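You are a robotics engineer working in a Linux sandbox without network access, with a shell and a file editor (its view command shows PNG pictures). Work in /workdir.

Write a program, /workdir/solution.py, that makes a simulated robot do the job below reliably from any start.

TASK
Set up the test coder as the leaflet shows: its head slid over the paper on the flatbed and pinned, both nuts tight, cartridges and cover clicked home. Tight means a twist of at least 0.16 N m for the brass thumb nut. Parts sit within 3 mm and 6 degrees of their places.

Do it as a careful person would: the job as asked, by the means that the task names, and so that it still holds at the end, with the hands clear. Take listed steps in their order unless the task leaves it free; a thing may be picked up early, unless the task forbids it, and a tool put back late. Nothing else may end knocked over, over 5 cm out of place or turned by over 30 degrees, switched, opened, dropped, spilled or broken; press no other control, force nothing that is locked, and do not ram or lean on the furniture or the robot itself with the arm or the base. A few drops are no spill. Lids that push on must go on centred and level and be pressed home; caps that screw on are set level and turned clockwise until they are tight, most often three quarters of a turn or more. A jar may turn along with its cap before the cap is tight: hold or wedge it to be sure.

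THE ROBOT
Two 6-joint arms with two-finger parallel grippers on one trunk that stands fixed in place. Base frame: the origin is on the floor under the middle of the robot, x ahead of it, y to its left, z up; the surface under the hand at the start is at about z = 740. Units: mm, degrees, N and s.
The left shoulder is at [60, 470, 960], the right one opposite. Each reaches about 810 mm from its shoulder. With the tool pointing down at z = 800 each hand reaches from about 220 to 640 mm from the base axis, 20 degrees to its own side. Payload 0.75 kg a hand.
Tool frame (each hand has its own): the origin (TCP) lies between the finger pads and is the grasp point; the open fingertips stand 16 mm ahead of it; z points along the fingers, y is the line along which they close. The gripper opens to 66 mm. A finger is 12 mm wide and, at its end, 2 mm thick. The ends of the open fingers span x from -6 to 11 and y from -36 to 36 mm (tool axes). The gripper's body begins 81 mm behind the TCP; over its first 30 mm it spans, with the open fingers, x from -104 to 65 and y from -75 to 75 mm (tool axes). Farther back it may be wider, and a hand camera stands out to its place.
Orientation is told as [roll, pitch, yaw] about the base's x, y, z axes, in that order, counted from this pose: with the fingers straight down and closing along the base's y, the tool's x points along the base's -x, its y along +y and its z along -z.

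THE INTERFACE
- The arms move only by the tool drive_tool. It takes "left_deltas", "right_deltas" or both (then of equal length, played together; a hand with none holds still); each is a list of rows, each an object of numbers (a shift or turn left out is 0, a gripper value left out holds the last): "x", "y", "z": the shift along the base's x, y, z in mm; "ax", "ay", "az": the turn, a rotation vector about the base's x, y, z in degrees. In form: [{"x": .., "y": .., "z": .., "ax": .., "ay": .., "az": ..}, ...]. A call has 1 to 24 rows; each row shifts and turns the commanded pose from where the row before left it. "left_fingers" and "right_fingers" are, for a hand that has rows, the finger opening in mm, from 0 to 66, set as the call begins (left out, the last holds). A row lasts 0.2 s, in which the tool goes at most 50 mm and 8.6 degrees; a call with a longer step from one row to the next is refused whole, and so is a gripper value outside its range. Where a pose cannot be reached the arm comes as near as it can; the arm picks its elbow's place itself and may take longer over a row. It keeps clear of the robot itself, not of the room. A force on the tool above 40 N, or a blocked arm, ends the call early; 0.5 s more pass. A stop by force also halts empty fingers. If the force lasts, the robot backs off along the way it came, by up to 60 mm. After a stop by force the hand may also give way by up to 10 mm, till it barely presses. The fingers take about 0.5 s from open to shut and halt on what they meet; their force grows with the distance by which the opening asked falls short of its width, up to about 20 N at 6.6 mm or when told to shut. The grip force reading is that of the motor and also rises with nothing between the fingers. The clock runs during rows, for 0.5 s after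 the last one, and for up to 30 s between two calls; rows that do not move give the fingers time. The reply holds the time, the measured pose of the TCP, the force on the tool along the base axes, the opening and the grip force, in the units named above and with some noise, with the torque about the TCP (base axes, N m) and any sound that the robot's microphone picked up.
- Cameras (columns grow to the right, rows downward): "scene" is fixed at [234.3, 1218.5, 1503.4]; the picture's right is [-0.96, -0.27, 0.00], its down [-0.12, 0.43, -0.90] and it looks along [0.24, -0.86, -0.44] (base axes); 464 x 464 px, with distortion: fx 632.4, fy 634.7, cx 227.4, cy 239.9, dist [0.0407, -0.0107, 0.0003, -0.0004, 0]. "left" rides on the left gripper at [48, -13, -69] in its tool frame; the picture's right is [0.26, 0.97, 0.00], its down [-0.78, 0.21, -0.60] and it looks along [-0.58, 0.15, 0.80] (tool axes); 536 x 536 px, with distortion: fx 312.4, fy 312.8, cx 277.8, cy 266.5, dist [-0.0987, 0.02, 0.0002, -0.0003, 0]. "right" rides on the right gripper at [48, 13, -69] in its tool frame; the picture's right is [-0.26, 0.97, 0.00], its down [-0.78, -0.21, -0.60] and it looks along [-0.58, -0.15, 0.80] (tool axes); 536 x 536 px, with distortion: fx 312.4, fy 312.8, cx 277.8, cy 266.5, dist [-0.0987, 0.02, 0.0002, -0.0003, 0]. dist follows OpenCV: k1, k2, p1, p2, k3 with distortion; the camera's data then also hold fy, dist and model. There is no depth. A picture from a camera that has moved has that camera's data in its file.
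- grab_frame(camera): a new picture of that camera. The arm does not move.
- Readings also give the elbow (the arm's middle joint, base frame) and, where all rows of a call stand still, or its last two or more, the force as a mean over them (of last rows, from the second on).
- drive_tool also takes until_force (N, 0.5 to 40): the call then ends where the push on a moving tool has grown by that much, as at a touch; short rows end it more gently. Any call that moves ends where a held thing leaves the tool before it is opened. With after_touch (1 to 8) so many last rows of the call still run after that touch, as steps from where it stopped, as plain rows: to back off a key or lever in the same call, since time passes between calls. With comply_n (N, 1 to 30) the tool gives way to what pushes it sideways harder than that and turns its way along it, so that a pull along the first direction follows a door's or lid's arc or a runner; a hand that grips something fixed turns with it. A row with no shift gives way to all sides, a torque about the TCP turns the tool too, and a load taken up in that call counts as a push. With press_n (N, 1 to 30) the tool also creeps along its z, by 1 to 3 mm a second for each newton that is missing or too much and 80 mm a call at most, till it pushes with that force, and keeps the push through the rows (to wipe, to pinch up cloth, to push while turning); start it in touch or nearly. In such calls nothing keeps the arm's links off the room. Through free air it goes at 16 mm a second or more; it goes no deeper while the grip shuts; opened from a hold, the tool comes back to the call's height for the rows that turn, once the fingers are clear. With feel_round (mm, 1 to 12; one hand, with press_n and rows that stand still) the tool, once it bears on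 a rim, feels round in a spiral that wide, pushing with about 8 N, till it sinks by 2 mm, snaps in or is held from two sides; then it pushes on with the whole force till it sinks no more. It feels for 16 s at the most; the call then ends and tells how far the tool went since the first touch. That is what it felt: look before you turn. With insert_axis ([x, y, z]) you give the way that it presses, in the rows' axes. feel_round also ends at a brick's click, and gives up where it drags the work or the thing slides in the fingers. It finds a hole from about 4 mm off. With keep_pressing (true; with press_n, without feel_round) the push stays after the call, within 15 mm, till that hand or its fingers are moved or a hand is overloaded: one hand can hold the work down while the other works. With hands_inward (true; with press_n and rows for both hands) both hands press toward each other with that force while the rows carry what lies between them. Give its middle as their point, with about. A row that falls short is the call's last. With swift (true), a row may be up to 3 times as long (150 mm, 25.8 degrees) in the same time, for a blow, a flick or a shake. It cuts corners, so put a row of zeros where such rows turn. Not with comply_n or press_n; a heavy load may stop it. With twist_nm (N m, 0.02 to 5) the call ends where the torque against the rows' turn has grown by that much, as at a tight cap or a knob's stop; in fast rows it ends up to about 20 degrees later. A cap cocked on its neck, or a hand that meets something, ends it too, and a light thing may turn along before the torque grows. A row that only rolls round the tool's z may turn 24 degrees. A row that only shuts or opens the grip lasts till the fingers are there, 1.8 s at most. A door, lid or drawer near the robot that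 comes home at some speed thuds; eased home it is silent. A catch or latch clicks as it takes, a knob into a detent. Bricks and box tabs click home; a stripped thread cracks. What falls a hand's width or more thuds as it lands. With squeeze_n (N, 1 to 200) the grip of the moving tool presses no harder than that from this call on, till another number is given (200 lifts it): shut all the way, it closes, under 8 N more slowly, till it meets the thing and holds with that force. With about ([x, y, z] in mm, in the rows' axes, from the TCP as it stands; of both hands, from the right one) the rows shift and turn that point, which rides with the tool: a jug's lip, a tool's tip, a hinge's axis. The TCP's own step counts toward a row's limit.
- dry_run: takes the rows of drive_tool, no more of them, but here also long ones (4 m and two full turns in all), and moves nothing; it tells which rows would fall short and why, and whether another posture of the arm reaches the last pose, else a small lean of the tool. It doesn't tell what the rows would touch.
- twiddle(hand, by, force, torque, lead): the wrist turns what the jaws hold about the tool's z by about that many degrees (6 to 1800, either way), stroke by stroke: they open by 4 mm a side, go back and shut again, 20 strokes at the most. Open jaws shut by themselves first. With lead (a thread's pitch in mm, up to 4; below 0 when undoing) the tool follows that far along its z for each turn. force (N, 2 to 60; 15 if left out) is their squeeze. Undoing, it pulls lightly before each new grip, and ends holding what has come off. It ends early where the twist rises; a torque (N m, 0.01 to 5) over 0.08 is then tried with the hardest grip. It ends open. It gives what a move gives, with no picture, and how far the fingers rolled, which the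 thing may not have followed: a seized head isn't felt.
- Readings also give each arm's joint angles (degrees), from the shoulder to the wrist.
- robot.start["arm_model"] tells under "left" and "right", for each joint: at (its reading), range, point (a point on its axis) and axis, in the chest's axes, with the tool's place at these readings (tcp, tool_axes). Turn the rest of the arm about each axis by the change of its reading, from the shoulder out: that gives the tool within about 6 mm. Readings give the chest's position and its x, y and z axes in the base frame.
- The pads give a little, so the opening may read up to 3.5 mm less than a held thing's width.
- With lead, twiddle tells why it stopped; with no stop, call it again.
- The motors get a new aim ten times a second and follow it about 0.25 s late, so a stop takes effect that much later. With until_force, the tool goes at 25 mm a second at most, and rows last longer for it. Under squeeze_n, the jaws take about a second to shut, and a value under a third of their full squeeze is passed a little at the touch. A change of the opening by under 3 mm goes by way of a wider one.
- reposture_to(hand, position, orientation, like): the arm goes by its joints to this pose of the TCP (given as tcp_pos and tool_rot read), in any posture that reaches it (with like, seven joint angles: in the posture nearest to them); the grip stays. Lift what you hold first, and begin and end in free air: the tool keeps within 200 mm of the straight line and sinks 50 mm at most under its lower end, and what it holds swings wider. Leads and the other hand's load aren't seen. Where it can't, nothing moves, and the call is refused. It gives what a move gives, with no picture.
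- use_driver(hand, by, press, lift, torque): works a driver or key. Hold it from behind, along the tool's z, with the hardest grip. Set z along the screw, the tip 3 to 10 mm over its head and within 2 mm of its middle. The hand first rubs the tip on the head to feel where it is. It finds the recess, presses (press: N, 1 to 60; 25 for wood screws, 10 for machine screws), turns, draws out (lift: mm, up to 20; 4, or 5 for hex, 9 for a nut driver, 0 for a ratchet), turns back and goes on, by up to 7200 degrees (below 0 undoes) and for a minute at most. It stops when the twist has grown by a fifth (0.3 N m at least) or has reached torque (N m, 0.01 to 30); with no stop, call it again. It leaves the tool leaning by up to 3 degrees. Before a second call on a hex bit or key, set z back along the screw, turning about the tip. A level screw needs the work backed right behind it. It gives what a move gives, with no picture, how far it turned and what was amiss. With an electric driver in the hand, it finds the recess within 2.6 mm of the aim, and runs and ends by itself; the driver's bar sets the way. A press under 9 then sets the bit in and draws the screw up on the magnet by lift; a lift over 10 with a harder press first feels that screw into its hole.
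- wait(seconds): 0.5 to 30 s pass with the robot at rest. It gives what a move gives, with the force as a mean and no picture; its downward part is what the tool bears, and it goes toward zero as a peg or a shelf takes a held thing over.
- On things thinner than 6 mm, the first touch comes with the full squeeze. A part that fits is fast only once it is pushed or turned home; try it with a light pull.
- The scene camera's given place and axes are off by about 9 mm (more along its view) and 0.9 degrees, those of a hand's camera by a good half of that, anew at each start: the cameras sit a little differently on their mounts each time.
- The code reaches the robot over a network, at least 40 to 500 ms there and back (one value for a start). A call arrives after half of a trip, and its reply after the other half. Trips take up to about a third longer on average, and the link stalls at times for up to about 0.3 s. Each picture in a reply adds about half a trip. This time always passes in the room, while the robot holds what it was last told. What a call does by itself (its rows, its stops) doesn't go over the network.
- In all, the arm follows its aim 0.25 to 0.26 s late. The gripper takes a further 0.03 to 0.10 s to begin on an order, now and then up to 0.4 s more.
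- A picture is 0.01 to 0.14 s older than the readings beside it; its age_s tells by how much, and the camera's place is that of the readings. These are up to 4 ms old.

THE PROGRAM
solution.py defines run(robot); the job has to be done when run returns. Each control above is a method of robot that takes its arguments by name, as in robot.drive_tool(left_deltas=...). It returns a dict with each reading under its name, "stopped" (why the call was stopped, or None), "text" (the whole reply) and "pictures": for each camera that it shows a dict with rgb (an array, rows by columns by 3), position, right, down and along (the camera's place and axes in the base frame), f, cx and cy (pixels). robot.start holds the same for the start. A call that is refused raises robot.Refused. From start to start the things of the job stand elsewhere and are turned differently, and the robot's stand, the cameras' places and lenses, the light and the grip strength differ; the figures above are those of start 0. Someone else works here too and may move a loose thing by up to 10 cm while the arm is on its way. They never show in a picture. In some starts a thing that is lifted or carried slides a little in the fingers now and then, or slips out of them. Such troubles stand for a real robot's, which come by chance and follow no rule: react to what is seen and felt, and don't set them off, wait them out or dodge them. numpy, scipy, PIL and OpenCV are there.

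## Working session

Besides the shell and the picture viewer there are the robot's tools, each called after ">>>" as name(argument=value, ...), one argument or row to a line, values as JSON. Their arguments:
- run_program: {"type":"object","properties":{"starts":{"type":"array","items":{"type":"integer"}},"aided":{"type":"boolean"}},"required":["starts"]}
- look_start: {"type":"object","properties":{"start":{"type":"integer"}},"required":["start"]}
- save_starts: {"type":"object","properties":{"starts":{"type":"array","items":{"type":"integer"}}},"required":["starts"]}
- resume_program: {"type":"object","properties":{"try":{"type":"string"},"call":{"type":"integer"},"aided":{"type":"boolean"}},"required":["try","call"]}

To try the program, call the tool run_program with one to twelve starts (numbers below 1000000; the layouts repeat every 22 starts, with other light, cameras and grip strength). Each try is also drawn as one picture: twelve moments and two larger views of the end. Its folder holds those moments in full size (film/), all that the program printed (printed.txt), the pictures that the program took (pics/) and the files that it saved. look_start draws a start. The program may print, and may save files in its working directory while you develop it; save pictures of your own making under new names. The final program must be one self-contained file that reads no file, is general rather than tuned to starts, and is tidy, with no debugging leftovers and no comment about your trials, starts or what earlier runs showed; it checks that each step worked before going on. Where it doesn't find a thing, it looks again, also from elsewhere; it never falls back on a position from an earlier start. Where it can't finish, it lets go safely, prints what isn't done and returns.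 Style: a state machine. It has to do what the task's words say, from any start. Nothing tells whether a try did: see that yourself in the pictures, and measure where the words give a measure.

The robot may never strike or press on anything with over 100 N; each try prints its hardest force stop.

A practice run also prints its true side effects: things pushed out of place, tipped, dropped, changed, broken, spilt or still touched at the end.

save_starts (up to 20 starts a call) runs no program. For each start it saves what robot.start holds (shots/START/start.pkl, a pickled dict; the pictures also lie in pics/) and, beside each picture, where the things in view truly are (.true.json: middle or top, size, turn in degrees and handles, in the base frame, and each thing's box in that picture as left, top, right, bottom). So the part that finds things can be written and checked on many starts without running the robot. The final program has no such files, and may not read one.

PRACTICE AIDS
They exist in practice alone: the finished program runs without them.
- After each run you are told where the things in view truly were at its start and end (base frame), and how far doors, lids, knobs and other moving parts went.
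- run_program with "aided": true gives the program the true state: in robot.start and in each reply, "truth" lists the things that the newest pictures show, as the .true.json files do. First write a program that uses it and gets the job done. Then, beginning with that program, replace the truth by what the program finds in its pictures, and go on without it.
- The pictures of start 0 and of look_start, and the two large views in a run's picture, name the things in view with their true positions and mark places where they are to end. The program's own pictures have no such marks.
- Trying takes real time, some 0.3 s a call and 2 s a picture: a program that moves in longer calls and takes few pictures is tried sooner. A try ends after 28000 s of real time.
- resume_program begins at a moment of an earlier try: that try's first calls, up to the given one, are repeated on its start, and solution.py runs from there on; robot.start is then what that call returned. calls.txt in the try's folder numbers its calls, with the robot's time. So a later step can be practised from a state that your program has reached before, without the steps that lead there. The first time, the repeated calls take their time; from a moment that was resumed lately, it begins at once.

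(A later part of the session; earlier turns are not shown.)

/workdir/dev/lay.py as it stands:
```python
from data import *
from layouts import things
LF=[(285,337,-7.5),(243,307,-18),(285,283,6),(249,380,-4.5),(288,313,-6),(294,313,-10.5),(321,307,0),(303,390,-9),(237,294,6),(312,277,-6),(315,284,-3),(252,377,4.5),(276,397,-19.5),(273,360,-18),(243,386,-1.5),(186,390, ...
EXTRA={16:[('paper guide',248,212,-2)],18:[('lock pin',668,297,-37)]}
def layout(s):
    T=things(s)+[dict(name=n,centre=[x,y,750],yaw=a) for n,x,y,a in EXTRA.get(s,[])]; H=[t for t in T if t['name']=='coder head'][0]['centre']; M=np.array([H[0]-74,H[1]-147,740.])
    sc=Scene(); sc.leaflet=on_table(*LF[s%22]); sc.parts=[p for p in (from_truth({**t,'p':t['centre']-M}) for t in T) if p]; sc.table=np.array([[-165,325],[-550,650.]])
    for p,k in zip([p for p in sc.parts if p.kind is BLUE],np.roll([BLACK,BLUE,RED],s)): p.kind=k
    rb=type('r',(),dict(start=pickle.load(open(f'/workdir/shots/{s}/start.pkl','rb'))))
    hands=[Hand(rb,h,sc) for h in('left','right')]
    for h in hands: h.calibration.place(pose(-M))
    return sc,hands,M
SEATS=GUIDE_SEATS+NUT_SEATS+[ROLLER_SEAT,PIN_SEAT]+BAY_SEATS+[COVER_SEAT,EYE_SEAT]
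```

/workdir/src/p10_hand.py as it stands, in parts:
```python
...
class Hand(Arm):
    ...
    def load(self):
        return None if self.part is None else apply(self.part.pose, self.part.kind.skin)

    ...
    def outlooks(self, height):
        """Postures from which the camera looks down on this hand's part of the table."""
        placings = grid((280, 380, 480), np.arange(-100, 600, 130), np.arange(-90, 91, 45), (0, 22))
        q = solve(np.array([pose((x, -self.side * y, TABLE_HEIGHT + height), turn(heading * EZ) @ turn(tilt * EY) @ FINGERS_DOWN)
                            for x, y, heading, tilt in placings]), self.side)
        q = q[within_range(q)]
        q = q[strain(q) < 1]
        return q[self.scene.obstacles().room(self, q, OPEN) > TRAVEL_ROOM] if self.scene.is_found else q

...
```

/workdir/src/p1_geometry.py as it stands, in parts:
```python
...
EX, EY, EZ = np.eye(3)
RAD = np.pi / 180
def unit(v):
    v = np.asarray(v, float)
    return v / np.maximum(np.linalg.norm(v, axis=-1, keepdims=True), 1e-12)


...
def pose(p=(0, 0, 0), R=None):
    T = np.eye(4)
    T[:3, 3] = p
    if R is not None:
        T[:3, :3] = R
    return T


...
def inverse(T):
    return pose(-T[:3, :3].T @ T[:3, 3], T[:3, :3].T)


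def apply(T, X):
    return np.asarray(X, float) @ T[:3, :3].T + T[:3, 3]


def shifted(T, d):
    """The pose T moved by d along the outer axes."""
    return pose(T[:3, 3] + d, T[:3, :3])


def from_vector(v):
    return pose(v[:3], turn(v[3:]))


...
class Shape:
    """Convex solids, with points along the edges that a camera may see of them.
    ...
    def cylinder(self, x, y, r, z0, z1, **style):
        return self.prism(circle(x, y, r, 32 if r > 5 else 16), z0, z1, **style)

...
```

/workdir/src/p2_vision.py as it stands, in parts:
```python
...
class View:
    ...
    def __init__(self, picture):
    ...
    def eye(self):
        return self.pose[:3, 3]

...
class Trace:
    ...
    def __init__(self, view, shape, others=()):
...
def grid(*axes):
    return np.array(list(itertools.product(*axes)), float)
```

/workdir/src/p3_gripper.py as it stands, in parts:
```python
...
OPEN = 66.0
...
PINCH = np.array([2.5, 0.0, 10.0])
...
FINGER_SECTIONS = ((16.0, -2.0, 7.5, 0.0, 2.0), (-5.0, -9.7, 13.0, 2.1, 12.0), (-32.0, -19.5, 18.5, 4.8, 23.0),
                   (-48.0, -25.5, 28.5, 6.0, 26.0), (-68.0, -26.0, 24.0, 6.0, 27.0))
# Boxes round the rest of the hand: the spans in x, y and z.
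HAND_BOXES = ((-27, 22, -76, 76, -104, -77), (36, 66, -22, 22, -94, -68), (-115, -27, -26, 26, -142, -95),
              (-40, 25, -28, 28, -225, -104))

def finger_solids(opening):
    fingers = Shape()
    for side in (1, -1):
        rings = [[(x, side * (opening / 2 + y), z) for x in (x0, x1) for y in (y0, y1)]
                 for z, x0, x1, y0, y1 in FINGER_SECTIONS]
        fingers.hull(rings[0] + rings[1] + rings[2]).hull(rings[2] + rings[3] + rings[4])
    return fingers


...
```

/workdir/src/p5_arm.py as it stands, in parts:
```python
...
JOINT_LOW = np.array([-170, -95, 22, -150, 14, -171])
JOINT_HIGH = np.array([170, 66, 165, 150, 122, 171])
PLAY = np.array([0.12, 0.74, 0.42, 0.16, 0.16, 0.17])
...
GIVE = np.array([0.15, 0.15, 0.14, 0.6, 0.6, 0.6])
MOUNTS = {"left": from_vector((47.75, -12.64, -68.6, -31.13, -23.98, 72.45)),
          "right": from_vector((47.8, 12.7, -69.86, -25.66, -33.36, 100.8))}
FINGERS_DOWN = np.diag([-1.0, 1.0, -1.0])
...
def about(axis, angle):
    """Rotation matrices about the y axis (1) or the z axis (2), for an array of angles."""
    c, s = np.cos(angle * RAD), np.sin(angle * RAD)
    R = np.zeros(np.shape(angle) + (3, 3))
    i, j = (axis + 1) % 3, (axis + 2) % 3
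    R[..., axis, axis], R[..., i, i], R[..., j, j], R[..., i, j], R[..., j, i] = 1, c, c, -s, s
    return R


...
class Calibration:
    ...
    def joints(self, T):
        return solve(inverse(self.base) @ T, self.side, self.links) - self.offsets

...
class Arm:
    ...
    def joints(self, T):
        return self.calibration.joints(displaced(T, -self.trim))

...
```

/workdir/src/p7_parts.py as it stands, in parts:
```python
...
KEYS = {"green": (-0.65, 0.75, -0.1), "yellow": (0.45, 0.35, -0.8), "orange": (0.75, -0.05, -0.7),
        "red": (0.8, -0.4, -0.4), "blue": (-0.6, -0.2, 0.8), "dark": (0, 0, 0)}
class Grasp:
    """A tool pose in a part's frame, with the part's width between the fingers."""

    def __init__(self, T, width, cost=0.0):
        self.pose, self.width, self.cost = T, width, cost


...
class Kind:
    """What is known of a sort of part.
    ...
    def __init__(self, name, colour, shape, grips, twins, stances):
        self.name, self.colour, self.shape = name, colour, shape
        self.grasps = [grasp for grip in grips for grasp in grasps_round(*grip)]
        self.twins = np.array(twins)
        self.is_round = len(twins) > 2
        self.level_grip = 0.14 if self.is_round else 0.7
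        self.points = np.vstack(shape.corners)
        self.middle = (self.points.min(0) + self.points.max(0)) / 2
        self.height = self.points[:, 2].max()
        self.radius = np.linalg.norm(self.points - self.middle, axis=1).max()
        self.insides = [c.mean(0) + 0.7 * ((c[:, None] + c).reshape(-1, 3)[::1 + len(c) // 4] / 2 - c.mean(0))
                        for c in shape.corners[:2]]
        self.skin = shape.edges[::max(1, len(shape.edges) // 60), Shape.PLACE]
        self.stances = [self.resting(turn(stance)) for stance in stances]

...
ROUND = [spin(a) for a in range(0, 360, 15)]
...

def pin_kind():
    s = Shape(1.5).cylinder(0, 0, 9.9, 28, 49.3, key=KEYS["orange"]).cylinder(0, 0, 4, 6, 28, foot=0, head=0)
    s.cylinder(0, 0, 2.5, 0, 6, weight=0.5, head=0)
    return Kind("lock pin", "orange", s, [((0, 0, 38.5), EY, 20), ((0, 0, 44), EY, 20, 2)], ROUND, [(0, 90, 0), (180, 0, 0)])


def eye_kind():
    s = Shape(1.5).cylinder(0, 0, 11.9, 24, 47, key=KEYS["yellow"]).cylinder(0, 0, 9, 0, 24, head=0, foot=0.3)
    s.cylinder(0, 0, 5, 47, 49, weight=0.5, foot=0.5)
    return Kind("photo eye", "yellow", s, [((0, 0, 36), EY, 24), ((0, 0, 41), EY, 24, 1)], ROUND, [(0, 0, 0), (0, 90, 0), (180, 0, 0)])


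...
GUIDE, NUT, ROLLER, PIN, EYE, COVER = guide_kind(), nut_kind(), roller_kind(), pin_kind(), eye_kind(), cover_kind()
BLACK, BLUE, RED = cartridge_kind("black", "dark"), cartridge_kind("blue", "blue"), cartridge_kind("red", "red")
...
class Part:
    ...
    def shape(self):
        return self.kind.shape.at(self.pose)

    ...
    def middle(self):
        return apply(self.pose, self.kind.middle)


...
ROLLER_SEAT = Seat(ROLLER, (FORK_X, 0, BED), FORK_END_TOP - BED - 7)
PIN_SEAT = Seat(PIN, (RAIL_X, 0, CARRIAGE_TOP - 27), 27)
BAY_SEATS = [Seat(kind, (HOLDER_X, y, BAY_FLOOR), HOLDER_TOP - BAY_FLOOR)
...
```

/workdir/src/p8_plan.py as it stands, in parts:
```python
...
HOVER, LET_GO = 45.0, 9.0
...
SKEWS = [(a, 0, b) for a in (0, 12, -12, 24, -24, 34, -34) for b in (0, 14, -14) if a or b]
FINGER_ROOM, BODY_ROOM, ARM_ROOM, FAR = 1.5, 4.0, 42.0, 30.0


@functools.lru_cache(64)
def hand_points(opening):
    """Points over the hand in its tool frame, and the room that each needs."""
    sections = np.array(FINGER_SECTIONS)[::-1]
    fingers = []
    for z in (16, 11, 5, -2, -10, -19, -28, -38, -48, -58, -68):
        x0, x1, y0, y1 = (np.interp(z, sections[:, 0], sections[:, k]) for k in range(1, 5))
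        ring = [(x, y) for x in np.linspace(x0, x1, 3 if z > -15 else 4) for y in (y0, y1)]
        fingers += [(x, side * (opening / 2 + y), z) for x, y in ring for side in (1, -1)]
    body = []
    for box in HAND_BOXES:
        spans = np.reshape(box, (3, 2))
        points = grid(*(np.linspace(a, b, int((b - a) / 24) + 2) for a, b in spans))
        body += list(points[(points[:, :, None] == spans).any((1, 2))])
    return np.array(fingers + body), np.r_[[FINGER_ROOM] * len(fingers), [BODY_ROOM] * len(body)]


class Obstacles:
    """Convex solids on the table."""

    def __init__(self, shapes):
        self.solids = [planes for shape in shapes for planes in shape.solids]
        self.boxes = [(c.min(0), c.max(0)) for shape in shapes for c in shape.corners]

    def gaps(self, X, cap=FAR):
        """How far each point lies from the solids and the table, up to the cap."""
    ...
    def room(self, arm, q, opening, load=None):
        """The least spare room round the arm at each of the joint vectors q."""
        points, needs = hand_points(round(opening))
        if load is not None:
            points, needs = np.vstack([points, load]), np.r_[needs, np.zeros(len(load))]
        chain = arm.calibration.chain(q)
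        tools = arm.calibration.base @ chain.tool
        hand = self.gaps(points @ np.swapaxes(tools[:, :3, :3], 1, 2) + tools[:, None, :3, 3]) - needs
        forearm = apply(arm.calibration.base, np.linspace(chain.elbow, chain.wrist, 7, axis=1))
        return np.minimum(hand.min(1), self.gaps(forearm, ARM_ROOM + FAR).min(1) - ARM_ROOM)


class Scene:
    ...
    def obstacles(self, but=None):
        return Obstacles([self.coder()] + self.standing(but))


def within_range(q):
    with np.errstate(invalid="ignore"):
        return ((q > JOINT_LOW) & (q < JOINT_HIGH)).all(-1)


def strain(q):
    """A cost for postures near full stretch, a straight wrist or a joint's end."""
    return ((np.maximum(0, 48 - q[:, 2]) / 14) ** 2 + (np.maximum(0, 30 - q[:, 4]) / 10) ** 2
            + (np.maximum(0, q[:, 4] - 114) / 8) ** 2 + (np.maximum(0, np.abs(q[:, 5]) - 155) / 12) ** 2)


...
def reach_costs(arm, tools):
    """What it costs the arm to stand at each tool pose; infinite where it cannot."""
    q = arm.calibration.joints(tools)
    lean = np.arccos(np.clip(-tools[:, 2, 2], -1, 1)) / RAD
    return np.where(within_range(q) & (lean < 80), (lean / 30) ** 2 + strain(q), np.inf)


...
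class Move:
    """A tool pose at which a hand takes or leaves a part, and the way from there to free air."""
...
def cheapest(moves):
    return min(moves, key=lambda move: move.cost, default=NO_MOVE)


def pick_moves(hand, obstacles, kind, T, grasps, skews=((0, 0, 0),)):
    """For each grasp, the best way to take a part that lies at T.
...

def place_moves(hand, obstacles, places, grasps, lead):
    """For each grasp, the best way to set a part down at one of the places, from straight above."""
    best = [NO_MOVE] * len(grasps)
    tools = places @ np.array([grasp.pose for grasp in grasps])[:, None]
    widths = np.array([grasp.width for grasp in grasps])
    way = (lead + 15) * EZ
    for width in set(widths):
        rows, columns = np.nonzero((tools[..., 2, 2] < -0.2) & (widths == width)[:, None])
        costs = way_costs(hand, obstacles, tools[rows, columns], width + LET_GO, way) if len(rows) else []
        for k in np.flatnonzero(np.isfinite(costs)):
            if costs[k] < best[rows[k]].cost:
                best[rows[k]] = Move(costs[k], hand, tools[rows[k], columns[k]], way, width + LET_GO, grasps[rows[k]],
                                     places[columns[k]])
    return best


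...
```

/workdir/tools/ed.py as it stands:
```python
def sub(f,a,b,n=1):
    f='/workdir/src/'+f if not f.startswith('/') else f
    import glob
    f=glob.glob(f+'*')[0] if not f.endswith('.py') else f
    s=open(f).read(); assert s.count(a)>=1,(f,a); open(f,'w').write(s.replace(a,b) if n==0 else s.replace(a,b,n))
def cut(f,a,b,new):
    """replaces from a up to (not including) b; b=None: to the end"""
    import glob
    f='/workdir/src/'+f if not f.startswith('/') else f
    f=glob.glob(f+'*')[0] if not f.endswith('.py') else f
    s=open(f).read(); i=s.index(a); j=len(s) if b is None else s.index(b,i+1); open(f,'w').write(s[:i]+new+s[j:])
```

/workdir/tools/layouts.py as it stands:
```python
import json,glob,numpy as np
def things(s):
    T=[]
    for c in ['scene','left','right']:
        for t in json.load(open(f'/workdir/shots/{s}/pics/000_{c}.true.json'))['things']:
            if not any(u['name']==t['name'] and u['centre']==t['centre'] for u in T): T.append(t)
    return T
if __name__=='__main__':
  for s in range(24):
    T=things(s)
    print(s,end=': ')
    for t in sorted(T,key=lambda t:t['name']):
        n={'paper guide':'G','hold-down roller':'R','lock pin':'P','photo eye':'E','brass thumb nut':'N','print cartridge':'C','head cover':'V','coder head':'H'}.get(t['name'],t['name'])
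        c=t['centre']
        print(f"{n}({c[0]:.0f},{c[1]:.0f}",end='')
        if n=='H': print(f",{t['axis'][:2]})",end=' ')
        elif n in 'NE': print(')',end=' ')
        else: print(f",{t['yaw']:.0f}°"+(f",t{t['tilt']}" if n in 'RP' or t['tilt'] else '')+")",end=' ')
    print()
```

View /workdir/view/a.png

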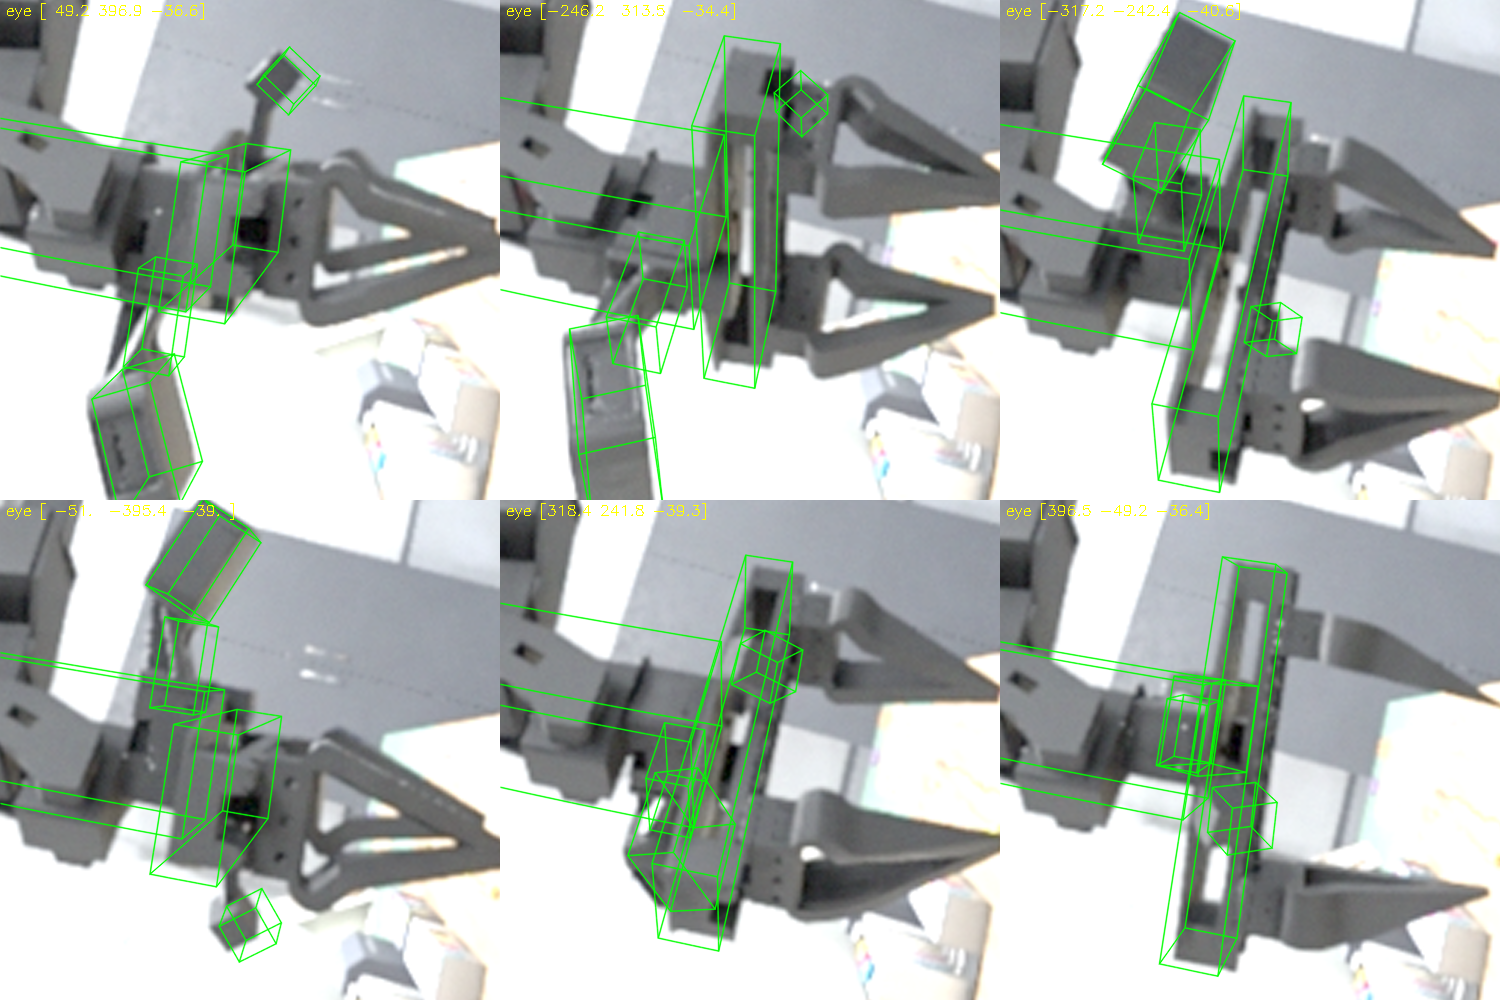

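```bash
cd /workdir; grep -n "HAND_BOXES\|hand_points" -r src tools dev | grep -v "\.pyc" | cut -c1-140
PYTHONPATH=tools python3 - <<'EOF'
from ed import *
cut('p3_','# Boxes round the rest','\n\ndef finger_solids','''# The cameras' nominal poses, and boxes round the rest of the hand: a frame and the spans in its x, y and z.
MOUNTS = {"left": from_vector((47.75, -12.64, -68.6, -31.13, -23.98, 72.45)),
          "right": from_vector((47.8, 12.7, -69.86, -25.66, -33.36, 100.8))}
CAMERA_BOX = (-8, 8, -8, 8, -19, -2)
BODY_BOXES = ((np.eye(4), (-21, 20, -75, 75, -100, -79)), (np.eye(4), (20, 48, -16, 16, -90, -83)),
              (np.eye(4), (-62, -21, -15, 15, -126, -100)), (np.eye(4), (-38, 20, -26, 26, -225, -100)),
              (from_vector((-82.5, 0, -104.7, 0, 25, 0)), (-21, 21, -21, 21, -25, 0)))
''')
cut('p5_','MOUNTS = {','FINGERS_DOWN','')
sub('p8_','def hand_points(opening):','def hand_points(name, opening):')
cut('p8_','    for box in HAND_BOXES','    return np.array(fingers','''    for frame, box in BODY_BOXES + ((MOUNTS[name], CAMERA_BOX),):
        spans = np.reshape(box, (3, 2))
        points = grid(*(np.linspace(a, b, int((b - a) / 22) + 2) for a, b in spans))
        body += list(apply(frame, points[(points[:, :, None] == spans).any((1, 2))]))
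''')
sub('p8_','hand_points(round(opening))','hand_points(arm.name, round(opening))')
sub('p8_','FINGER_ROOM, BODY_ROOM, ARM_ROOM, FAR = 1.5, 4.0,','FINGER_ROOM, BODY_ROOM, ARM_ROOM, FAR = 1.5, 3.0,')
cut('p7_','def pin_kind','def eye_kind','''def pin_kind():
    s = Shape(1.5).cylinder(0, 0, 9.9, 28, 48, key=KEYS["orange"], head=0.6).cylinder(0, 0, 4, 5, 28, foot=0.5, head=0)
    s.cylinder(0, 0, 2.3, 0, 5, weight=0.5, head=0).cylinder(0, 0, 8, 48, 50, key=KEYS["orange"], weight=0.6, foot=0)
    grips = [((0, 0, 38.5), EY, 20), ((0, 0, 44), EY, 20, 2)]
    return Kind("lock pin", "orange", s, grips, ROUND, [(0, 90, 0), (180, 0, 0)])


''')
sub('p7_','CARRIAGE_TOP - 27), 27)','CARRIAGE_TOP - 28), 28)')
EOF
cat > tools/t_exh2.py <<'EOF'
# best room for each hard pick as a function of the closing axis's skew
import sys; sys.path.insert(0,'/workdir/dev')
from lay import *
import p8_plan
HARD=[(2,BLACK,(221,-31)),(3,PIN,(200,107)),(4,RED,(191,119)),(7,PIN,(198,83)),(13,PIN,(64,-146)),(14,PIN,(199,12)),(16,GUIDE,(248,-119)),(18,PIN,(218,197)),(0,RED,(190,224)),(2,GUIDE,(263,-130)),(6,RED,(230,125)),(15,RED,(205,42))]
R=Rotation.random(120000,random_state=0).as_matrix(); R=R[(R[:,2,2]<-.05)&(np.abs(R[:,2,1])<.75)]
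if __name__=='__main__':
 for s,k,xy in [HARD[int(a)] for a in sys.argv[1:]]:
    sc,hands,M=layout(s); p=min(sc.parts,key=lambda p:np.linalg.norm(p.middle[:2]-xy)); k=p.kind
    pts={PIN:[(0,0,38)],GUIDE:[(0,0,11),(-20,0,11),(20,0,11)]}.get(k,[(0,0,54),(-13,0,54),(13,0,54)])
    print('L',s,k.name,p.middle,'base',p.middle+M,'axis',p.pose[:2,2 if k is PIN else 0])
    sc.head_y=0 if k is not GUIDE else 145.3; ob=sc.obstacles(p)
    for h in hands:
        rows=[]
        for pt in pts:
            T=np.tile(np.eye(4),(len(R),1,1)); T[:,:3,:3]=R; T[:,:3,3]=apply(p.pose,pt)-R@(2.5,0,13)
            q=h.calibration.joints(T); ok=np.flatnonzero(within_range(q))
            if not len(ok): continue
            room=np.concatenate([ob.room(h,q[ok[i:i+1500]],34) for i in range(0,len(ok),1500)])
            y=R[ok,:,1]; tilt=np.abs(np.arcsin(y[:,2]))/RAD; ax=p.pose[:3,2 if k is PIN else 0]; skew=np.abs(np.arcsin(unit(y*(1,1,0))@ax))/RAD
            rows.append(np.c_[room,tilt,skew,np.arccos(-R[ok,2,2])/RAD,q[ok,2],R[ok,2,0]])
        if rows:
            a=np.vstack(rows)
            for t0,t in ((0,10),(10,25),(25,48)):
                out=''
                for s0 in range(0,90,15):
                    b=a[(a[:,1]<t)&(a[:,1]>=t0)&(a[:,2]>=s0)&(a[:,2]<s0+15)]
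                    out+='      --    ' if not len(b) else ' %4.0f(l%2.0f %s)'%(b[:,0].max(),b[b[:,0].argmax(),3],'up' if b[b[:,0].argmax(),5]>0 else 'dn')
                print('  ',h.name[0],'tilt<%d'%t,out,flush=True)
EOF
time timeout 550 python3 tools/t_exh2.py 0 1 2 3 4 5 6 7
```

```text
src/p8_plan.py:13:def hand_points(opening):
src/p8_plan.py:22:    for box in HAND_BOXES:
src/p8_plan.py:51:        points, needs = hand_points(round(opening))
src/p3_gripper.py:14:HAND_BOXES = ((-27, 22, -76, 76, -104, -77), (36, 66, -22, 22, -94, -68), (-115, -27, -26, 26, -142, -95),
L 2 black cartridge [221. -31.  30.] base [621. -31. 770.] axis [-0.6  0.8]
   l tilt<10    -8(l52 dn)  -10(l65 dn)  -12(l66 dn)      --          --          --    
   l tilt<25    -5(l54 dn)   -7(l51 dn)  -11(l52 dn)      --          --          --    
   l tilt<48    -4(l63 dn)   -7(l56 dn)   -9(l49 up)   -9(l49 up)   -8(l49 up)  -10(l46 dn)
   r tilt<10       --          --          --       -1(l45 dn)    7(l41 dn)    6(l40 dn)
   r tilt<25       --          --       -0(l35 up)   -2(l38 up)    7(l57 dn)   14(l50 dn)
   r tilt<48    18(l50 up)   17(l47 up)   14(l45 dn)   13(l47 dn)   12(l49 dn)   13(l51 dn)
L 3 lock pin [200.  107.    9.9] base [600.  -93.  749.9] axis [0.6 0.8]
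   r tilt<10    -5(l30 dn)   -2(l25 dn)   -3(l30 dn)   -1(l32 dn)   -8(l36 dn)      --    
   r tilt<25    -1(l32 dn)   -0(l27 dn)   -3(l26 dn)   -3(l32 dn)   -4(l25 dn)   -2(l24 dn)
   r tilt<48    -8(l36 dn)   -8(l33 dn)   -4(l35 dn)   -6(l35 up)   -5(l32 up)   -5(l29 dn)
L 4 red cartridge [191. 119.  30.] base [641.  19. 770.] axis [-1.   0.1]
   l tilt<10    -9(l43 dn)   -8(l41 up)   -8(l73 dn)   -8(l51 up)  -10(l50 dn)      --    
   l tilt<25    -7(l46 up)   -8(l72 dn)   -9(l68 up)   -9(l54 dn)   -7(l60 dn)  -10(l54 up)
   l tilt<48    -6(l43 up)   -7(l44 up)   -6(l62 dn)   -6(l57 up)   -7(l41 up)   -7(l48 up)
   r tilt<10       --          --          --      -13(l55 up)      --          --    
   r tilt<25       --          --          --          --          --          --    
   r tilt<48       --      -11(l54 up)      --          --      -13(l54 up)  -12(l54 up)
L 7 lock pin [198.   83.    9.9] base [598.   33.  749.9] axis [-0.8  0.6]
   l tilt<10    -9(l39 dn)   -7(l44 dn)   -6(l34 up)   -9(l47 up)      --          --    
   l tilt<25    -7(l35 dn)   -7(l30 dn)   -7(l43 dn)   -5(l44 dn)   -4(l39 up)   -7(l33 up)
   l tilt<48    -5(l38 dn)   -7(l42 dn)   -8(l44 dn)   -8(l39 dn)   -4(l35 up)   -5(l39 up)
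L 13 lock pin [  64.  -146.     9.9] base [ 514.  -296.   749.9] axis [1.  0.1]
   r tilt<10    -6(l28 dn)   -5(l47 dn)   -2(l43 dn)    1(l33 dn)    4(l17 dn)    4(l19 dn)
   r tilt<25    -4(l45 up)   -4(l25 up)   -2(l31 dn)    0(l19 dn)    1(l15 up)    1(l14 up)
   r tilt<48    -4(l30 up)   -3(l28 up)   -3(l26 up)   -3(l25 dn)   -3(l27 dn)   -3(l26 dn)
L 14 lock pin [199.   12.    9.9] base [599.  -88.  749.9] axis [ 0.9 -0.4]
   r tilt<10   -17(l55 dn)   -9(l24 up)   -6(l23 dn)   -8(l25 dn)  -13(l27 dn)  -15(l32 dn)
   r tilt<25   -13(l27 up)   -8(l27 dn)   -4(l28 dn)   -4(l32 dn)   -6(l34 dn)  -11(l41 dn)
   r tilt<48    -6(l38 dn)   -6(l37 dn)   -5(l35 dn)   -5(l35 dn)   -9(l47 dn)  -14(l60 dn)
L 16 paper guide [ 248. -119.    8.] base [648.  81. 748.] axis [-0.4  0.9]
   l tilt<10    -2(l45 dn)   -0(l43 dn)    4(l31 dn)    4(l36 dn)    3(l37 dn)      --    
   l tilt<25    -1(l43 dn)   -0(l43 dn)    1(l35 dn)    1(l30 dn)    1(l35 dn)   -6(l34 dn)
   l tilt<48    -3(l36 up)   -3(l32 dn)   -4(l34 dn)   -4(l39 dn)   -3(l34 dn)   -4(l34 dn)
L 18 lock pin [218.  197.    9.9] base [668.  297.  749.9] axis [-0.6 -0.8]
   l tilt<10     1(l15 dn)    3(l13 dn)    4(l12 dn)    2(l13 dn)    1(l12 dn)    4(l13 dn)
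   l tilt<25    -1(l15 dn)    1(l14 dn)    1(l15 dn)    0(l16 dn)   -1(l30 dn)   -0(l22 dn)
   l tilt<48    -3(l25 dn)   -4(l34 up)   -4(l26 up)   -4(l45 up)   -4(l32 up)   -4(l31 up)
real	0m23.226s
user	0m21.474s
sys	0m1.281s
```

```bash
cd /workdir; cat > tools/t_exh3.py <<'EOF'
# map of the best room over all tool orientations round each hard part
import sys; sys.path.insert(0,'/workdir/dev')
from t_exh2 import *
R=Rotation.random(60000,random_state=0).as_matrix(); R=R[(R[:,2,2]<-.3)&(np.abs(R[:,2,1])<.45)]
for a in sys.argv[1:]:
    s,k,xy=HARD[int(a)]
    sc,hands,M=layout(s); p=min(sc.parts,key=lambda p:np.linalg.norm(p.middle[:2]-xy)); k=p.kind
    h=hands[int(p.middle[1]+M[1]<0)]; z=10 if k in(PIN,GUIDE) else 55
    print('L',s,k.name,p.middle,'base',p.middle+M,'near',[(o.kind.name[:6],(o.middle-p.middle)[:2].round()) for o in sc.parts if o is not p and np.linalg.norm((o.middle-p.middle)[:2])<150])
    DY=(-60,-30,0,30,60,90,120); DY=np.array(DY)*-h.side
    print('   dy',DY)
    for dx in (-15,0,15,30,45):
        out='%4d '%dx
        for hy in (0,145.3):
            sc.head_y=hy; ob=sc.obstacles(p)
            for dy in DY:
                T=np.tile(np.eye(4),(len(R),1,1)); T[:,:3,:3]=R; T[:,:3,3]=np.r_[p.middle[:2]+(dx,dy),z]-R@(2.5,0,13)
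                q=h.calibration.joints(T); ok=np.flatnonzero(within_range(q)&(q[:,2]<50))
                out+='%4.0f'%(ob.room(h,q[ok],32).max()+0 if len(ok) else -99)
            out+='   |'
        print(out,flush=True)
EOF
cd tools; (timeout 550 python3 t_exh3.py 1 2 > /tmp/a.txt &  timeout 550 python3 t_exh3.py 3 5 > /tmp/b.txt; wait); cat /tmp/a.txt /tmp/b.txt
```

```text
L 3 lock pin [200.  107.    9.9] base [600.  -93.  749.9] near [('red ca', array([ 72., -19.]))]
   dy [  60   30    0  -30  -60  -90 -120]
 -15   -4  -7  -5  -6  -6  -6  -3   |  -5  -7  -4  -6  -6  -6  -3   |
   0   -3  -3  -2  -2  -3  -2   1   |  -5  -5  -3  -2   0   1   3   |
  15   -2  -1   1   1   2   1   4   |  -4  -3   0   1   2   4   5   |
  30   -4   0   2   3   2   4   4   |  -4  -2   2   3   2   4   4   |
  45  -99   1  -1   2   3   4   4   | -99  -3  -1   2   3   4   4   |
L 4 red cartridge [191. 119.  30.] base [641.  19. 770.] near []
   dy [-60 -30   0  30  60  90 120]
 -15  -99  -9  -8  -2  -1   9  18   | -99 -10  -8  -5  -2   6  18   |
   0  -99 -99  -9  -2   5  14  24   | -99 -99  -9  -6   1  14  24   |
  15  -99 -99  -7  -4   6  15  27   | -99 -99  -7  -6   6  15  27   |
  30  -99 -99 -99  -3   5  15  27   | -99 -99 -99  -4   5  15  27   |
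  45  -99 -99 -99 -99   3  15  27   | -99 -99 -99 -99   3  15  27   |
L 7 lock pin [198.   83.    9.9] base [598.   33.  749.9] near []
   dy [-60 -30   0  30  60  90 120]
 -15  -19 -12  -4  -4  -3   1   3   | -19 -12  -7  -6  -3   0   3   |
   0  -99  -9  -4  -3  -2   0   3   | -99  -9  -5  -5  -3   0   3   |
  15  -99 -99  -3  -1   0   2   3   | -99 -99  -6  -4  -2  -0   2   |
  30  -99 -99  -4   1   3   3   4   | -99 -99  -6  -0   0   3   4   |
  45  -99 -99 -99   1   3   3   4   | -99 -99 -99  -2   2   3   4   |
L 14 lock pin [199.   12.    9.9] base [599.  -88.  749.9] near [('paper ', array([  48., -122.]))]
   dy [  60   30    0  -30  -60  -90 -120]
 -15   -9 -11 -15  -8  -1   3   5   |  -9 -11 -15  -8  -1   3   5   |
   0   -8 -12  -7  -3  -0   3   4   |  -8 -12  -7  -3   2   3   4   |
  15   -8  -7  -6  -1   2   4   5   |  -8  -3  -2   0   2   4   5   |
  30  -18  -9  -4   1   3   2  -0   | -18  -9  -4   1   3   2  -0   |
  45  -99 -12  -1   3   3   1   0   | -99 -12  -1   3   3   1   0   |
```

```bash
cd /workdir; PYTHONPATH=tools python3 - <<'EOF'
from ed import *
sub('p7_','''        self.grasps = [grasp for grip''','''        self.grips = [(*grip, 0.0)[:4] for grip in grips]
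        self.grasps = [grasp for grip''')
sub('p7_','''grips = [((0, 0, 38.5), EY, 20), ((0, 0, 44), EY, 20, 2)]''','''grips = [((0, 0, 38.5), EY, 20), ((0, 0, 44), EY, 20, 2), ((0, 0, 16), EY, 8, 3), ((0, 0, 9), EY, 8, 4)]''')
sub('p7_','''    def __init__(self, T, width, cost=0.0):
        self.pose, self.width, self.cost = T, width, cost
''','''    def __init__(self, T, width, cost=0.0, is_rough=False):
        self.pose, self.width, self.cost, self.is_rough = T, width, cost, is_rough
''')
sub('p8_','''def place_moves(''','''def rough_move(hand, obstacles, part):
    """The best way to take a part askew, or off the middle of the fingers, so that it comes to them as they shut.

    A trial is a row of: slew and tilt of the closing axis, lean, offset along that axis, how much
    less deep the fingers go, their spare opening, and the slopes of the way out along x and y.
    """
    low, high = np.array([(-36, -28, -75, -21, 0, 6, -1.2, -1.2), (36, 28, 75, 21, 4, 44, 1.2, 1.2)])
    grips = np.array([(*apply(T, point), np.arctan2(*(T[1::-1, :3] @ axis)) / RAD + flip, width, cost)
                      for T in part.pose @ part.kind.twins for point, axis, width, cost in part.kind.grips
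                      for flip in (90, -90) if abs(T[2, :3] @ axis) < 0.14])
    obstacles = Obstacles(obstacles.shapes + [part.shape])

    def poses(grip, trial):
        heading = about(2, grip[:, 3] + trial[:, 0])
        tools = np.tile(np.eye(4), (len(trial), 1, 1))
        tools[:, :3, :3] = heading @ about(0, trial[:, 1]) @ about(1, trial[:, 2]) @ FINGERS_DOWN
        pinch = grip[:, :3] + trial[:, 3:4] * heading[:, :, 1]
        tools[:, :3, 3] = pinch - (tools[:, :3, :3] @ (PINCH + np.outer(trial[:, 4], EZ))[:, :, None])[:, :, 0]
        ways = HOVER * unit(np.c_[trial[:, 6:], np.ones(len(trial))])
        return tools, ways, np.minimum(grip[:, 4] + trial[:, 5], OPEN), pinch

    def costs(grip, trial, shares):
        tools, ways, openings, _ = poses(grip, trial)
        stops = np.array([tools] * len(shares))
        stops[..., :3, 3] += np.multiply.outer(shares, ways)
        total = np.max([reach_costs(hand, each) for each in stops], 0) / 2
        total[openings < grip[:, 4] + 2 * np.abs(trial[:, 3]) + 4] = np.inf
        index = np.flatnonzero(np.isfinite(total))
        for some in np.array_split(index, len(index) // 500 + 1) if len(index) else ():
            room = np.min([obstacles.room(hand, q, openings[some]) for q in hand.calibration.joints(stops[:, some])], 0)
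            total[some] += 4 * np.exp(-np.maximum(room, -1) / 2) + 6 * np.maximum(0, -1 - room)
        rise = trial[:, 3] * np.sin(trial[:, 1] * RAD)
        return total + grip[:, 5] + np.square(np.c_[trial[:, :2], trial[:, 3:5], rise, trial[:, 6:]] / (20, 14, 12, 3.5, 2.5, 1.5, 1.5)).sum(1)

    chance = np.random.default_rng(0)
    grip, trial = grips[chance.integers(len(grips), size=60000)], chance.uniform(low, high, (60000, 8))
    trial[:, 6:] = 0
    best = np.argsort(costs(grip, trial, (0,)))[:32]
    grip, trial, shares = grip[best], trial[best], (0, 0.15, 0.35, 0.65, 1)
    for reach, kept in zip(np.geomspace(0.14, 0.01, 24), np.geomspace(32, 3, 24).astype(int)):
        near = trial[:, None] + reach * (high - low) * chance.normal(size=(len(trial), 30, 8)) * (np.arange(30) > 0)[:, None]
        near = np.clip(near, low, high)
        cost = costs(np.repeat(grip, 30, 0), near.reshape(-1, 8), shares).reshape(-1, 30)
        best = np.argsort(cost.min(1))[:kept]
        grip, trial, cost = grip[best], near[best, cost[best].argmin(1)], cost[best].min(1)
    tool, way, opening, pinch = (each[0] for each in poses(grip, trial))
    centred = shifted(part.pose, pinch - grip[0, :3])
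    move = Move(cost[0], hand, tool, way, opening, Grasp(inverse(centred) @ tool, grip[0, 4], is_rough=True), part.pose)
    move.trial, move.grip, move.room = trial[0], apply(inverse(part.pose), grip[0, :3]), obstacles.room(hand, hand.calibration.joints(tool[None]), opening)[0]  # dev
    return move


def place_moves(''')
sub('p8_','''        self.solids = [planes for shape in shapes for planes in shape.solids]
''','''        self.shapes = shapes
        self.solids = [planes for shape in shapes for planes in shape.solids]
''')
cut('p8_','@functools.lru_cache','class Obstacles','''@functools.lru_cache
def hand_points(name):
    """Points over the shut hand in its tool frame, how each moves as it opens, and the room that each needs."""
    sections = np.array(FINGER_SECTIONS)[::-1]
    rows = []
    for z in (16, 11, 5, -2, -10, -19, -28, -38, -48, -58, -68):
        x0, x1, y0, y1 = (np.interp(z, sections[:, 0], sections[:, k]) for k in range(1, 5))
        ring = [(x, y) for x in np.linspace(x0, x1, 3 if z > -15 else 4) for y in (y0, y1)]
        rows += [(x, side * y, z, 0, side / 2, 0, FINGER_ROOM) for x, y in ring for side in (1, -1)]
    for frame, box in BODY_BOXES + ((MOUNTS[name], CAMERA_BOX),):
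        spans = np.reshape(box, (3, 2))
        points = grid(*(np.linspace(a, b, int((b - a) / 22) + 2) for a, b in spans))
        rows += [(*point, 0, 0, 0, BODY_ROOM) for point in apply(frame, points[(points[:, :, None] == spans).any((1, 2))])]
    rows = np.array(rows)
    return rows[:, :3], rows[:, 3:6], rows[:, 6]


''')
cut('p8_','        points, needs = hand_points(','        chain = arm.cal','''        points, spreads, needs = hand_points(arm.name)
        points = points + np.multiply.outer(opening, spreads)
        if load is not None:
            points, needs = np.vstack([points, load]), np.r_[needs, np.zeros(len(load))]
''')
sub('p5_','about the y axis (1) or the z axis (2), for','about the x (0), y (1) or z axis (2), for')
EOF
cat > tools/t_rough.py <<'EOF'
import sys; sys.path.insert(0,'/workdir/dev')
from t_exh2 import *
for a in sys.argv[1:]:
    s,k,xy=HARD[int(a)]
    sc,hands,M=layout(s); p=min(sc.parts,key=lambda p:np.linalg.norm(p.middle[:2]-xy)); k=p.kind
    for hy in (145.3,0):
        sc.head_y=hy; ob=sc.obstacles(p); t=time.time()
        n=cheapest([m for h in hands for m in pick_moves(h,ob,k,p.pose,k.grasps)]); m=cheapest([rough_move(h,ob,p) for h in hands])
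        print('L%d %s head %3.0f true %.1f rough %.1f'%(s,k.name[:6],hy,n.cost,m.cost),m.hand.name[0],m.grip,m.trial,'room %.1f'%m.room,'elbow %.0f'%m.hand.joints(m.tool)[2],'cam','up' if m.tool[2,0]>0 else 'dn','t %.0f'%(time.time()-t),flush=True)
EOF
cd tools; (timeout 550 python3 t_rough.py 0 1 2 3 4 5 > /tmp/a.txt 2>&1 &  timeout 550 python3 t_rough.py 6 7 8 9 10 11 > /tmp/b.txt 2>&1; wait); cat /tmp/a.txt /tmp/b.txt
```

```text
L2 black  head 145 true inf rough 2.2 r [-0.  0. 46.] [  4.8  11.4 -39.2  -0.9   0.7  30.5   0.1  -0.2] room 4.7 elbow 40 cam dn t 8
L2 black  head   0 true inf rough 2.6 r [-0.  0. 46.] [  6.8  14.3 -40.8  -0.5   0.4  25.4  -0.   -0.1] room 5.5 elbow 41 cam dn t 8
L3 lock p head 145 true inf rough 15.1 r [0. 0. 9.] [-10.   11.7 -18.7 -16.5   3.9  39.2   0.1  -0. ] room -0.3 elbow 39 cam dn t 8
L3 lock p head   0 true inf rough 6.6 r [ 0.   0.  38.5] [-16.6  10.7 -26.9  -2.3   3.6  12.5   0.5  -0.2] room 0.5 elbow 46 cam dn t 8
L4 red ca head 145 true inf rough 41.1 l [ 0.  0. 54.] [ -1.   17.8  37.9 -11.5   3.6  36.   -0.4  -0.1] room -5.3 elbow 39 cam up t 7
L4 red ca head   0 true inf rough 28.4 l [12.  0. 53.] [ -3.   28.   28.5 -10.2   2.5  28.1   0.3   0.1] room -2.4 elbow 38 cam up t 6
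L7 lock p head 145 true inf rough 43.2 l [ 0.  0. 16.] [  6.4 -18.7 -36.3   4.7   3.8  13.3   1.1   0.7] room -5.0 elbow 50 cam dn t 10
L7 lock p head   0 true inf rough 14.6 l [ 0.  0. 16.] [  6.4 -22.8 -34.3   4.1   3.4  12.3   0.6   0.2] room -0.9 elbow 47 cam dn t 7
L13 lock p head 145 true inf rough 5.0 r [-0.  0. 16.] [ 0.1  6.3 -2.  -1.   2.2  8.1 -0.   0.1] room 2.2 elbow 90 cam dn t 14
L13 lock p head   0 true inf rough 5.0 r [-0.  0. 16.] [ 0.1  6.3 -2.  -1.   2.2  8.1 -0.   0.1] room 2.2 elbow 90 cam dn t 13
L14 lock p head 145 true inf rough 13.4 r [ 0.  0. 44.] [ 31.7  17.8 -17.7   1.5   4.   12.9   0.1   0.1] room -0.5 elbow 40 cam dn t 7
L14 lock p head   0 true inf rough 27.7 r [ 0.   0.  38.5] [ 35.4  19.4 -18.   -0.9   1.3  14.   -0.   -0.4] room -3.6 elbow 43 cam dn t 8
L16 paper  head 145 true inf rough 5.4 l [ 0.  -0.  12.5] [ 29.8   0.4 -37.2  -4.6   1.9  43.5  -0.1  -0.1] room 4.5 elbow 45 cam dn t 5
L16 paper  head   0 true inf rough 5.5 l [ 0.  -0.  12.5] [ 28.1   1.6 -37.3  -2.2   1.3  34.8  -0.3  -0.5] room 3.2 elbow 45 cam dn t 4
L18 lock p head 145 true inf rough 4.0 l [ 0.   0.  38.5] [-6.3 -6.4 -4.3 10.6  2.8 31.3 -0.1  0.1] room 1.8 elbow 37 cam dn t 10
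L18 lock p head   0 true inf rough 3.0 l [ 0.   0.  38.5] [-17.7  -4.4 -10.6   2.9   2.5  19.3  -0.    0.1] room 2.4 elbow 37 cam dn t 9
L0 red ca head 145 true inf rough 3.3 l [ 0.  0. 46.] [-20.3  -9.  -44.3  -0.6   0.9  23.    0.    0.1] room 3.8 elbow 49 cam dn t 7
L0 red ca head   0 true inf rough 3.3 l [ 0.  0. 46.] [-20.3  -9.  -44.3  -0.6   0.9  23.    0.    0.1] room 3.8 elbow 49 cam dn t 7
L2 paper  head 145 true inf rough 4.3 r [-0.   0.   9.5] [-20.9  -0.  -43.8   4.4   3.3  35.6  -0.2  -0.2] room 2.6 elbow 48 cam dn t 4
L2 paper  head   0 true inf rough 4.3 r [-0.   0.   9.5] [-20.9  -0.  -43.8   4.4   3.3  35.6  -0.2  -0.2] room 2.6 elbow 48 cam dn t 4
L6 red ca head 145 true inf rough 5.9 l [12.  0. 53.] [ 14.2 -11.7 -36.4  -0.4   1.7  24.6   0.    0.3] room 4.8 elbow 37 cam dn t 5
L6 red ca head   0 true inf rough 2.3 l [ 0.  0. 46.] [  8.3  -5.9 -44.    6.4   0.4  42.6  -0.    0.2] room 4.9 elbow 41 cam dn t 5
L15 red ca head 145 true inf rough 3.8 l [-0.  0. 54.] [  7.4   1.2 -35.1   1.5   2.6  15.3  -0.1   0. ] room 3.8 elbow 37 cam dn t 9
L15 red ca head   0 true inf rough 2.7 l [-0.  0. 46.] [-14.8  12.2  27.5  -2.2   1.   39.7  -0.   -0. ] room 4.6 elbow 38 cam up t 9
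```

```bash
cd /workdir; python3 - <<'EOF'
import pickle,glob,numpy as np
s=pickle.load(open('shots/0/start.pkl','rb')); m=s['arm_model']['left']
print([ (j['range']) for j in (m['joints'] if isinstance(m,dict) and 'joints' in m else [])] or m)
for d in sorted(glob.glob('runs/01[6-9]*')):
    log=pickle.load(open(d+'/log.pkl','rb'))[0]
    Q=np.array([r[h+'_joint angles'] for n,k,r,t in log for h in('left','right') if h+'_joint angles' in r]); print(d,Q[:,1].max(),Q[:,3].min(),end='; ')
EOF
PYTHONPATH=tools python3 - <<'EOF'
from ed import *
sub('p5_','np.array([170, 66,','np.array([170, 69,')
sub('p8_','''    return ((np.maximum(0, 48 - q[:, 2]) / 14) ** 2 + (np.maximum(0, 30 - q[:, 4]) / 10) ** 2
            + (np.maximum(0, q[:, 4] - 114) / 8) ** 2 + (np.maximum(0, np.abs(q[:, 5]) - 155) / 12) ** 2)''','''    beyond = np.c_[q[:, 1] - 64, 48 - q[:, 2], 30 - q[:, 4], q[:, 4] - 114, np.abs(q[:, 5]) - 155]
    return np.square(np.maximum(0, beyond) / (4, 14, 10, 8, 12)).sum(1)''')
EOF
cd tools; (timeout 550 python3 t_rough.py 1 2 > /tmp/a.txt 2>&1 &  timeout 550 python3 t_rough.py 3 5 6 > /tmp/b.txt 2>&1; wait); echo; cat /tmp/a.txt /tmp/b.txt
```

```text
{'at': [56.16, 36.51, 0.0, 46.98, 0.04, 97.48, 55.78], 'range': [[-175.0, 175.0], [-104.0, 70.0], [0.0, 0.0], [2.0, 178.0], [-175.0, 175.0], [-105.0, 126.0], [-175.0, 175.0]], 'point': [[60.0, 470.0, -48.1], [60.0, 470.0, 0.0], [60.0, 470.0, 0.0], [186.1, 282.0, 205.7], [296.7, 116.9, 228.3], [352.0, 34.4, 239.7], [351.0, 35.8, 134.9]], 'axis': [[0.0, 0.0, -1.0], [0.8306, 0.5569, 0.0], [0.0, 0.0, 0.0], [0.8306, 0.5569, 0.0], [-0.5533, 0.8253, -0.1133], [0.8307, 0.5568, -0.0007], [0.01, -0.0137, 0.9999]], 'slides': [False, False, False, False, False, False, False], 'tcp': [350.1, 37.1, 40.0], 'tool_axes': [[-0.9999, 0.0058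, 0.0093], [0.0059, 0.9999, 0.0136], [-0.0092, 0.0137, -0.9999]]}
runs/016_start12 42.4 45.1; runs/016_start8 43.3 40.7; runs/016_start9 45.5 38.9; runs/017_start1 60.9 34.3; runs/017_start8 55.3 35.7; runs/017_start9 57.1 35.3; runs/018_start10 66.2 29.1; runs/018_start11 38.6 35.5; runs/019_start1 65.4 31.4; runs/019_start11 70.8 21.4; runs/019_start12 64.6 35.2; runs/019_start17 66.8 29.3; runs/019_start8 63.9 22.7; runs/019_start9 64.7 30.5; 
L3 lock p head 145 true inf rough 9.2 r [ 0.   0.  38.5] [-17.8  16.6 -22.9   0.1   4.   10.1   0.2  -0.5] room -0.1 elbow 36 cam dn t 9
L3 lock p head   0 true inf rough 5.2 r [ 0.   0.  38.5] [-12.2   6.3 -22.9  -4.3   3.1  23.4   0.2  -0.2] room 1.2 elbow 34 cam dn t 7
L4 red ca head 145 true inf rough 38.3 l [12.  0. 53.] [-0.6 24.1 28.4 -2.9  2.6 32.9  0.7  1.2] room -4.7 elbow 31 cam up t 9
L4 red ca head   0 true inf rough 14.3 l [ 0.  0. 54.] [ -6.6  17.8  34.8 -11.1   3.5  44.    0.    0.2] room -0.5 elbow 31 cam up t 6
L7 lock p head 145 true inf rough 20.6 l [0. 0. 9.] [ -1.4 -19.5 -36.1   6.1   3.7  20.8   0.7   0.7] room -1.6 elbow 41 cam dn t 9
L7 lock p head   0 true inf rough 12.9 l [ 0.  0. 16.] [  5.  -16.6 -31.    5.9   4.   17.6   0.7   0.7] room -0.3 elbow 39 cam dn t 7
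L14 lock p head 145 true inf rough 11.1 r [ 0.  0. 44.] [ 27.5  16.9 -15.8   1.6   3.9   8.7   0.2  -0.5] room 0.4 elbow 36 cam dn t 6
L14 lock p head   0 true inf rough 18.2 r [ 0.  0. 44.] [18.5 28.  -6.8 -1.4  3.8  7.2  0.2 -0.3] room -1.4 elbow 38 cam dn t 7
L16 paper  head 145 true inf rough 4.2 l [ 0.  -0.  12.5] [  2.8   1.  -47.7   1.7   2.   34.3   0.3   0.2] room 4.1 elbow 46 cam dn t 5
L16 paper  head   0 true inf rough 4.4 l [ 0.  -0.  12.5] [  1.4   1.1 -46.5   0.6   1.7  43.4   0.1   0.3] room 3.7 elbow 43 cam dn t 4
```

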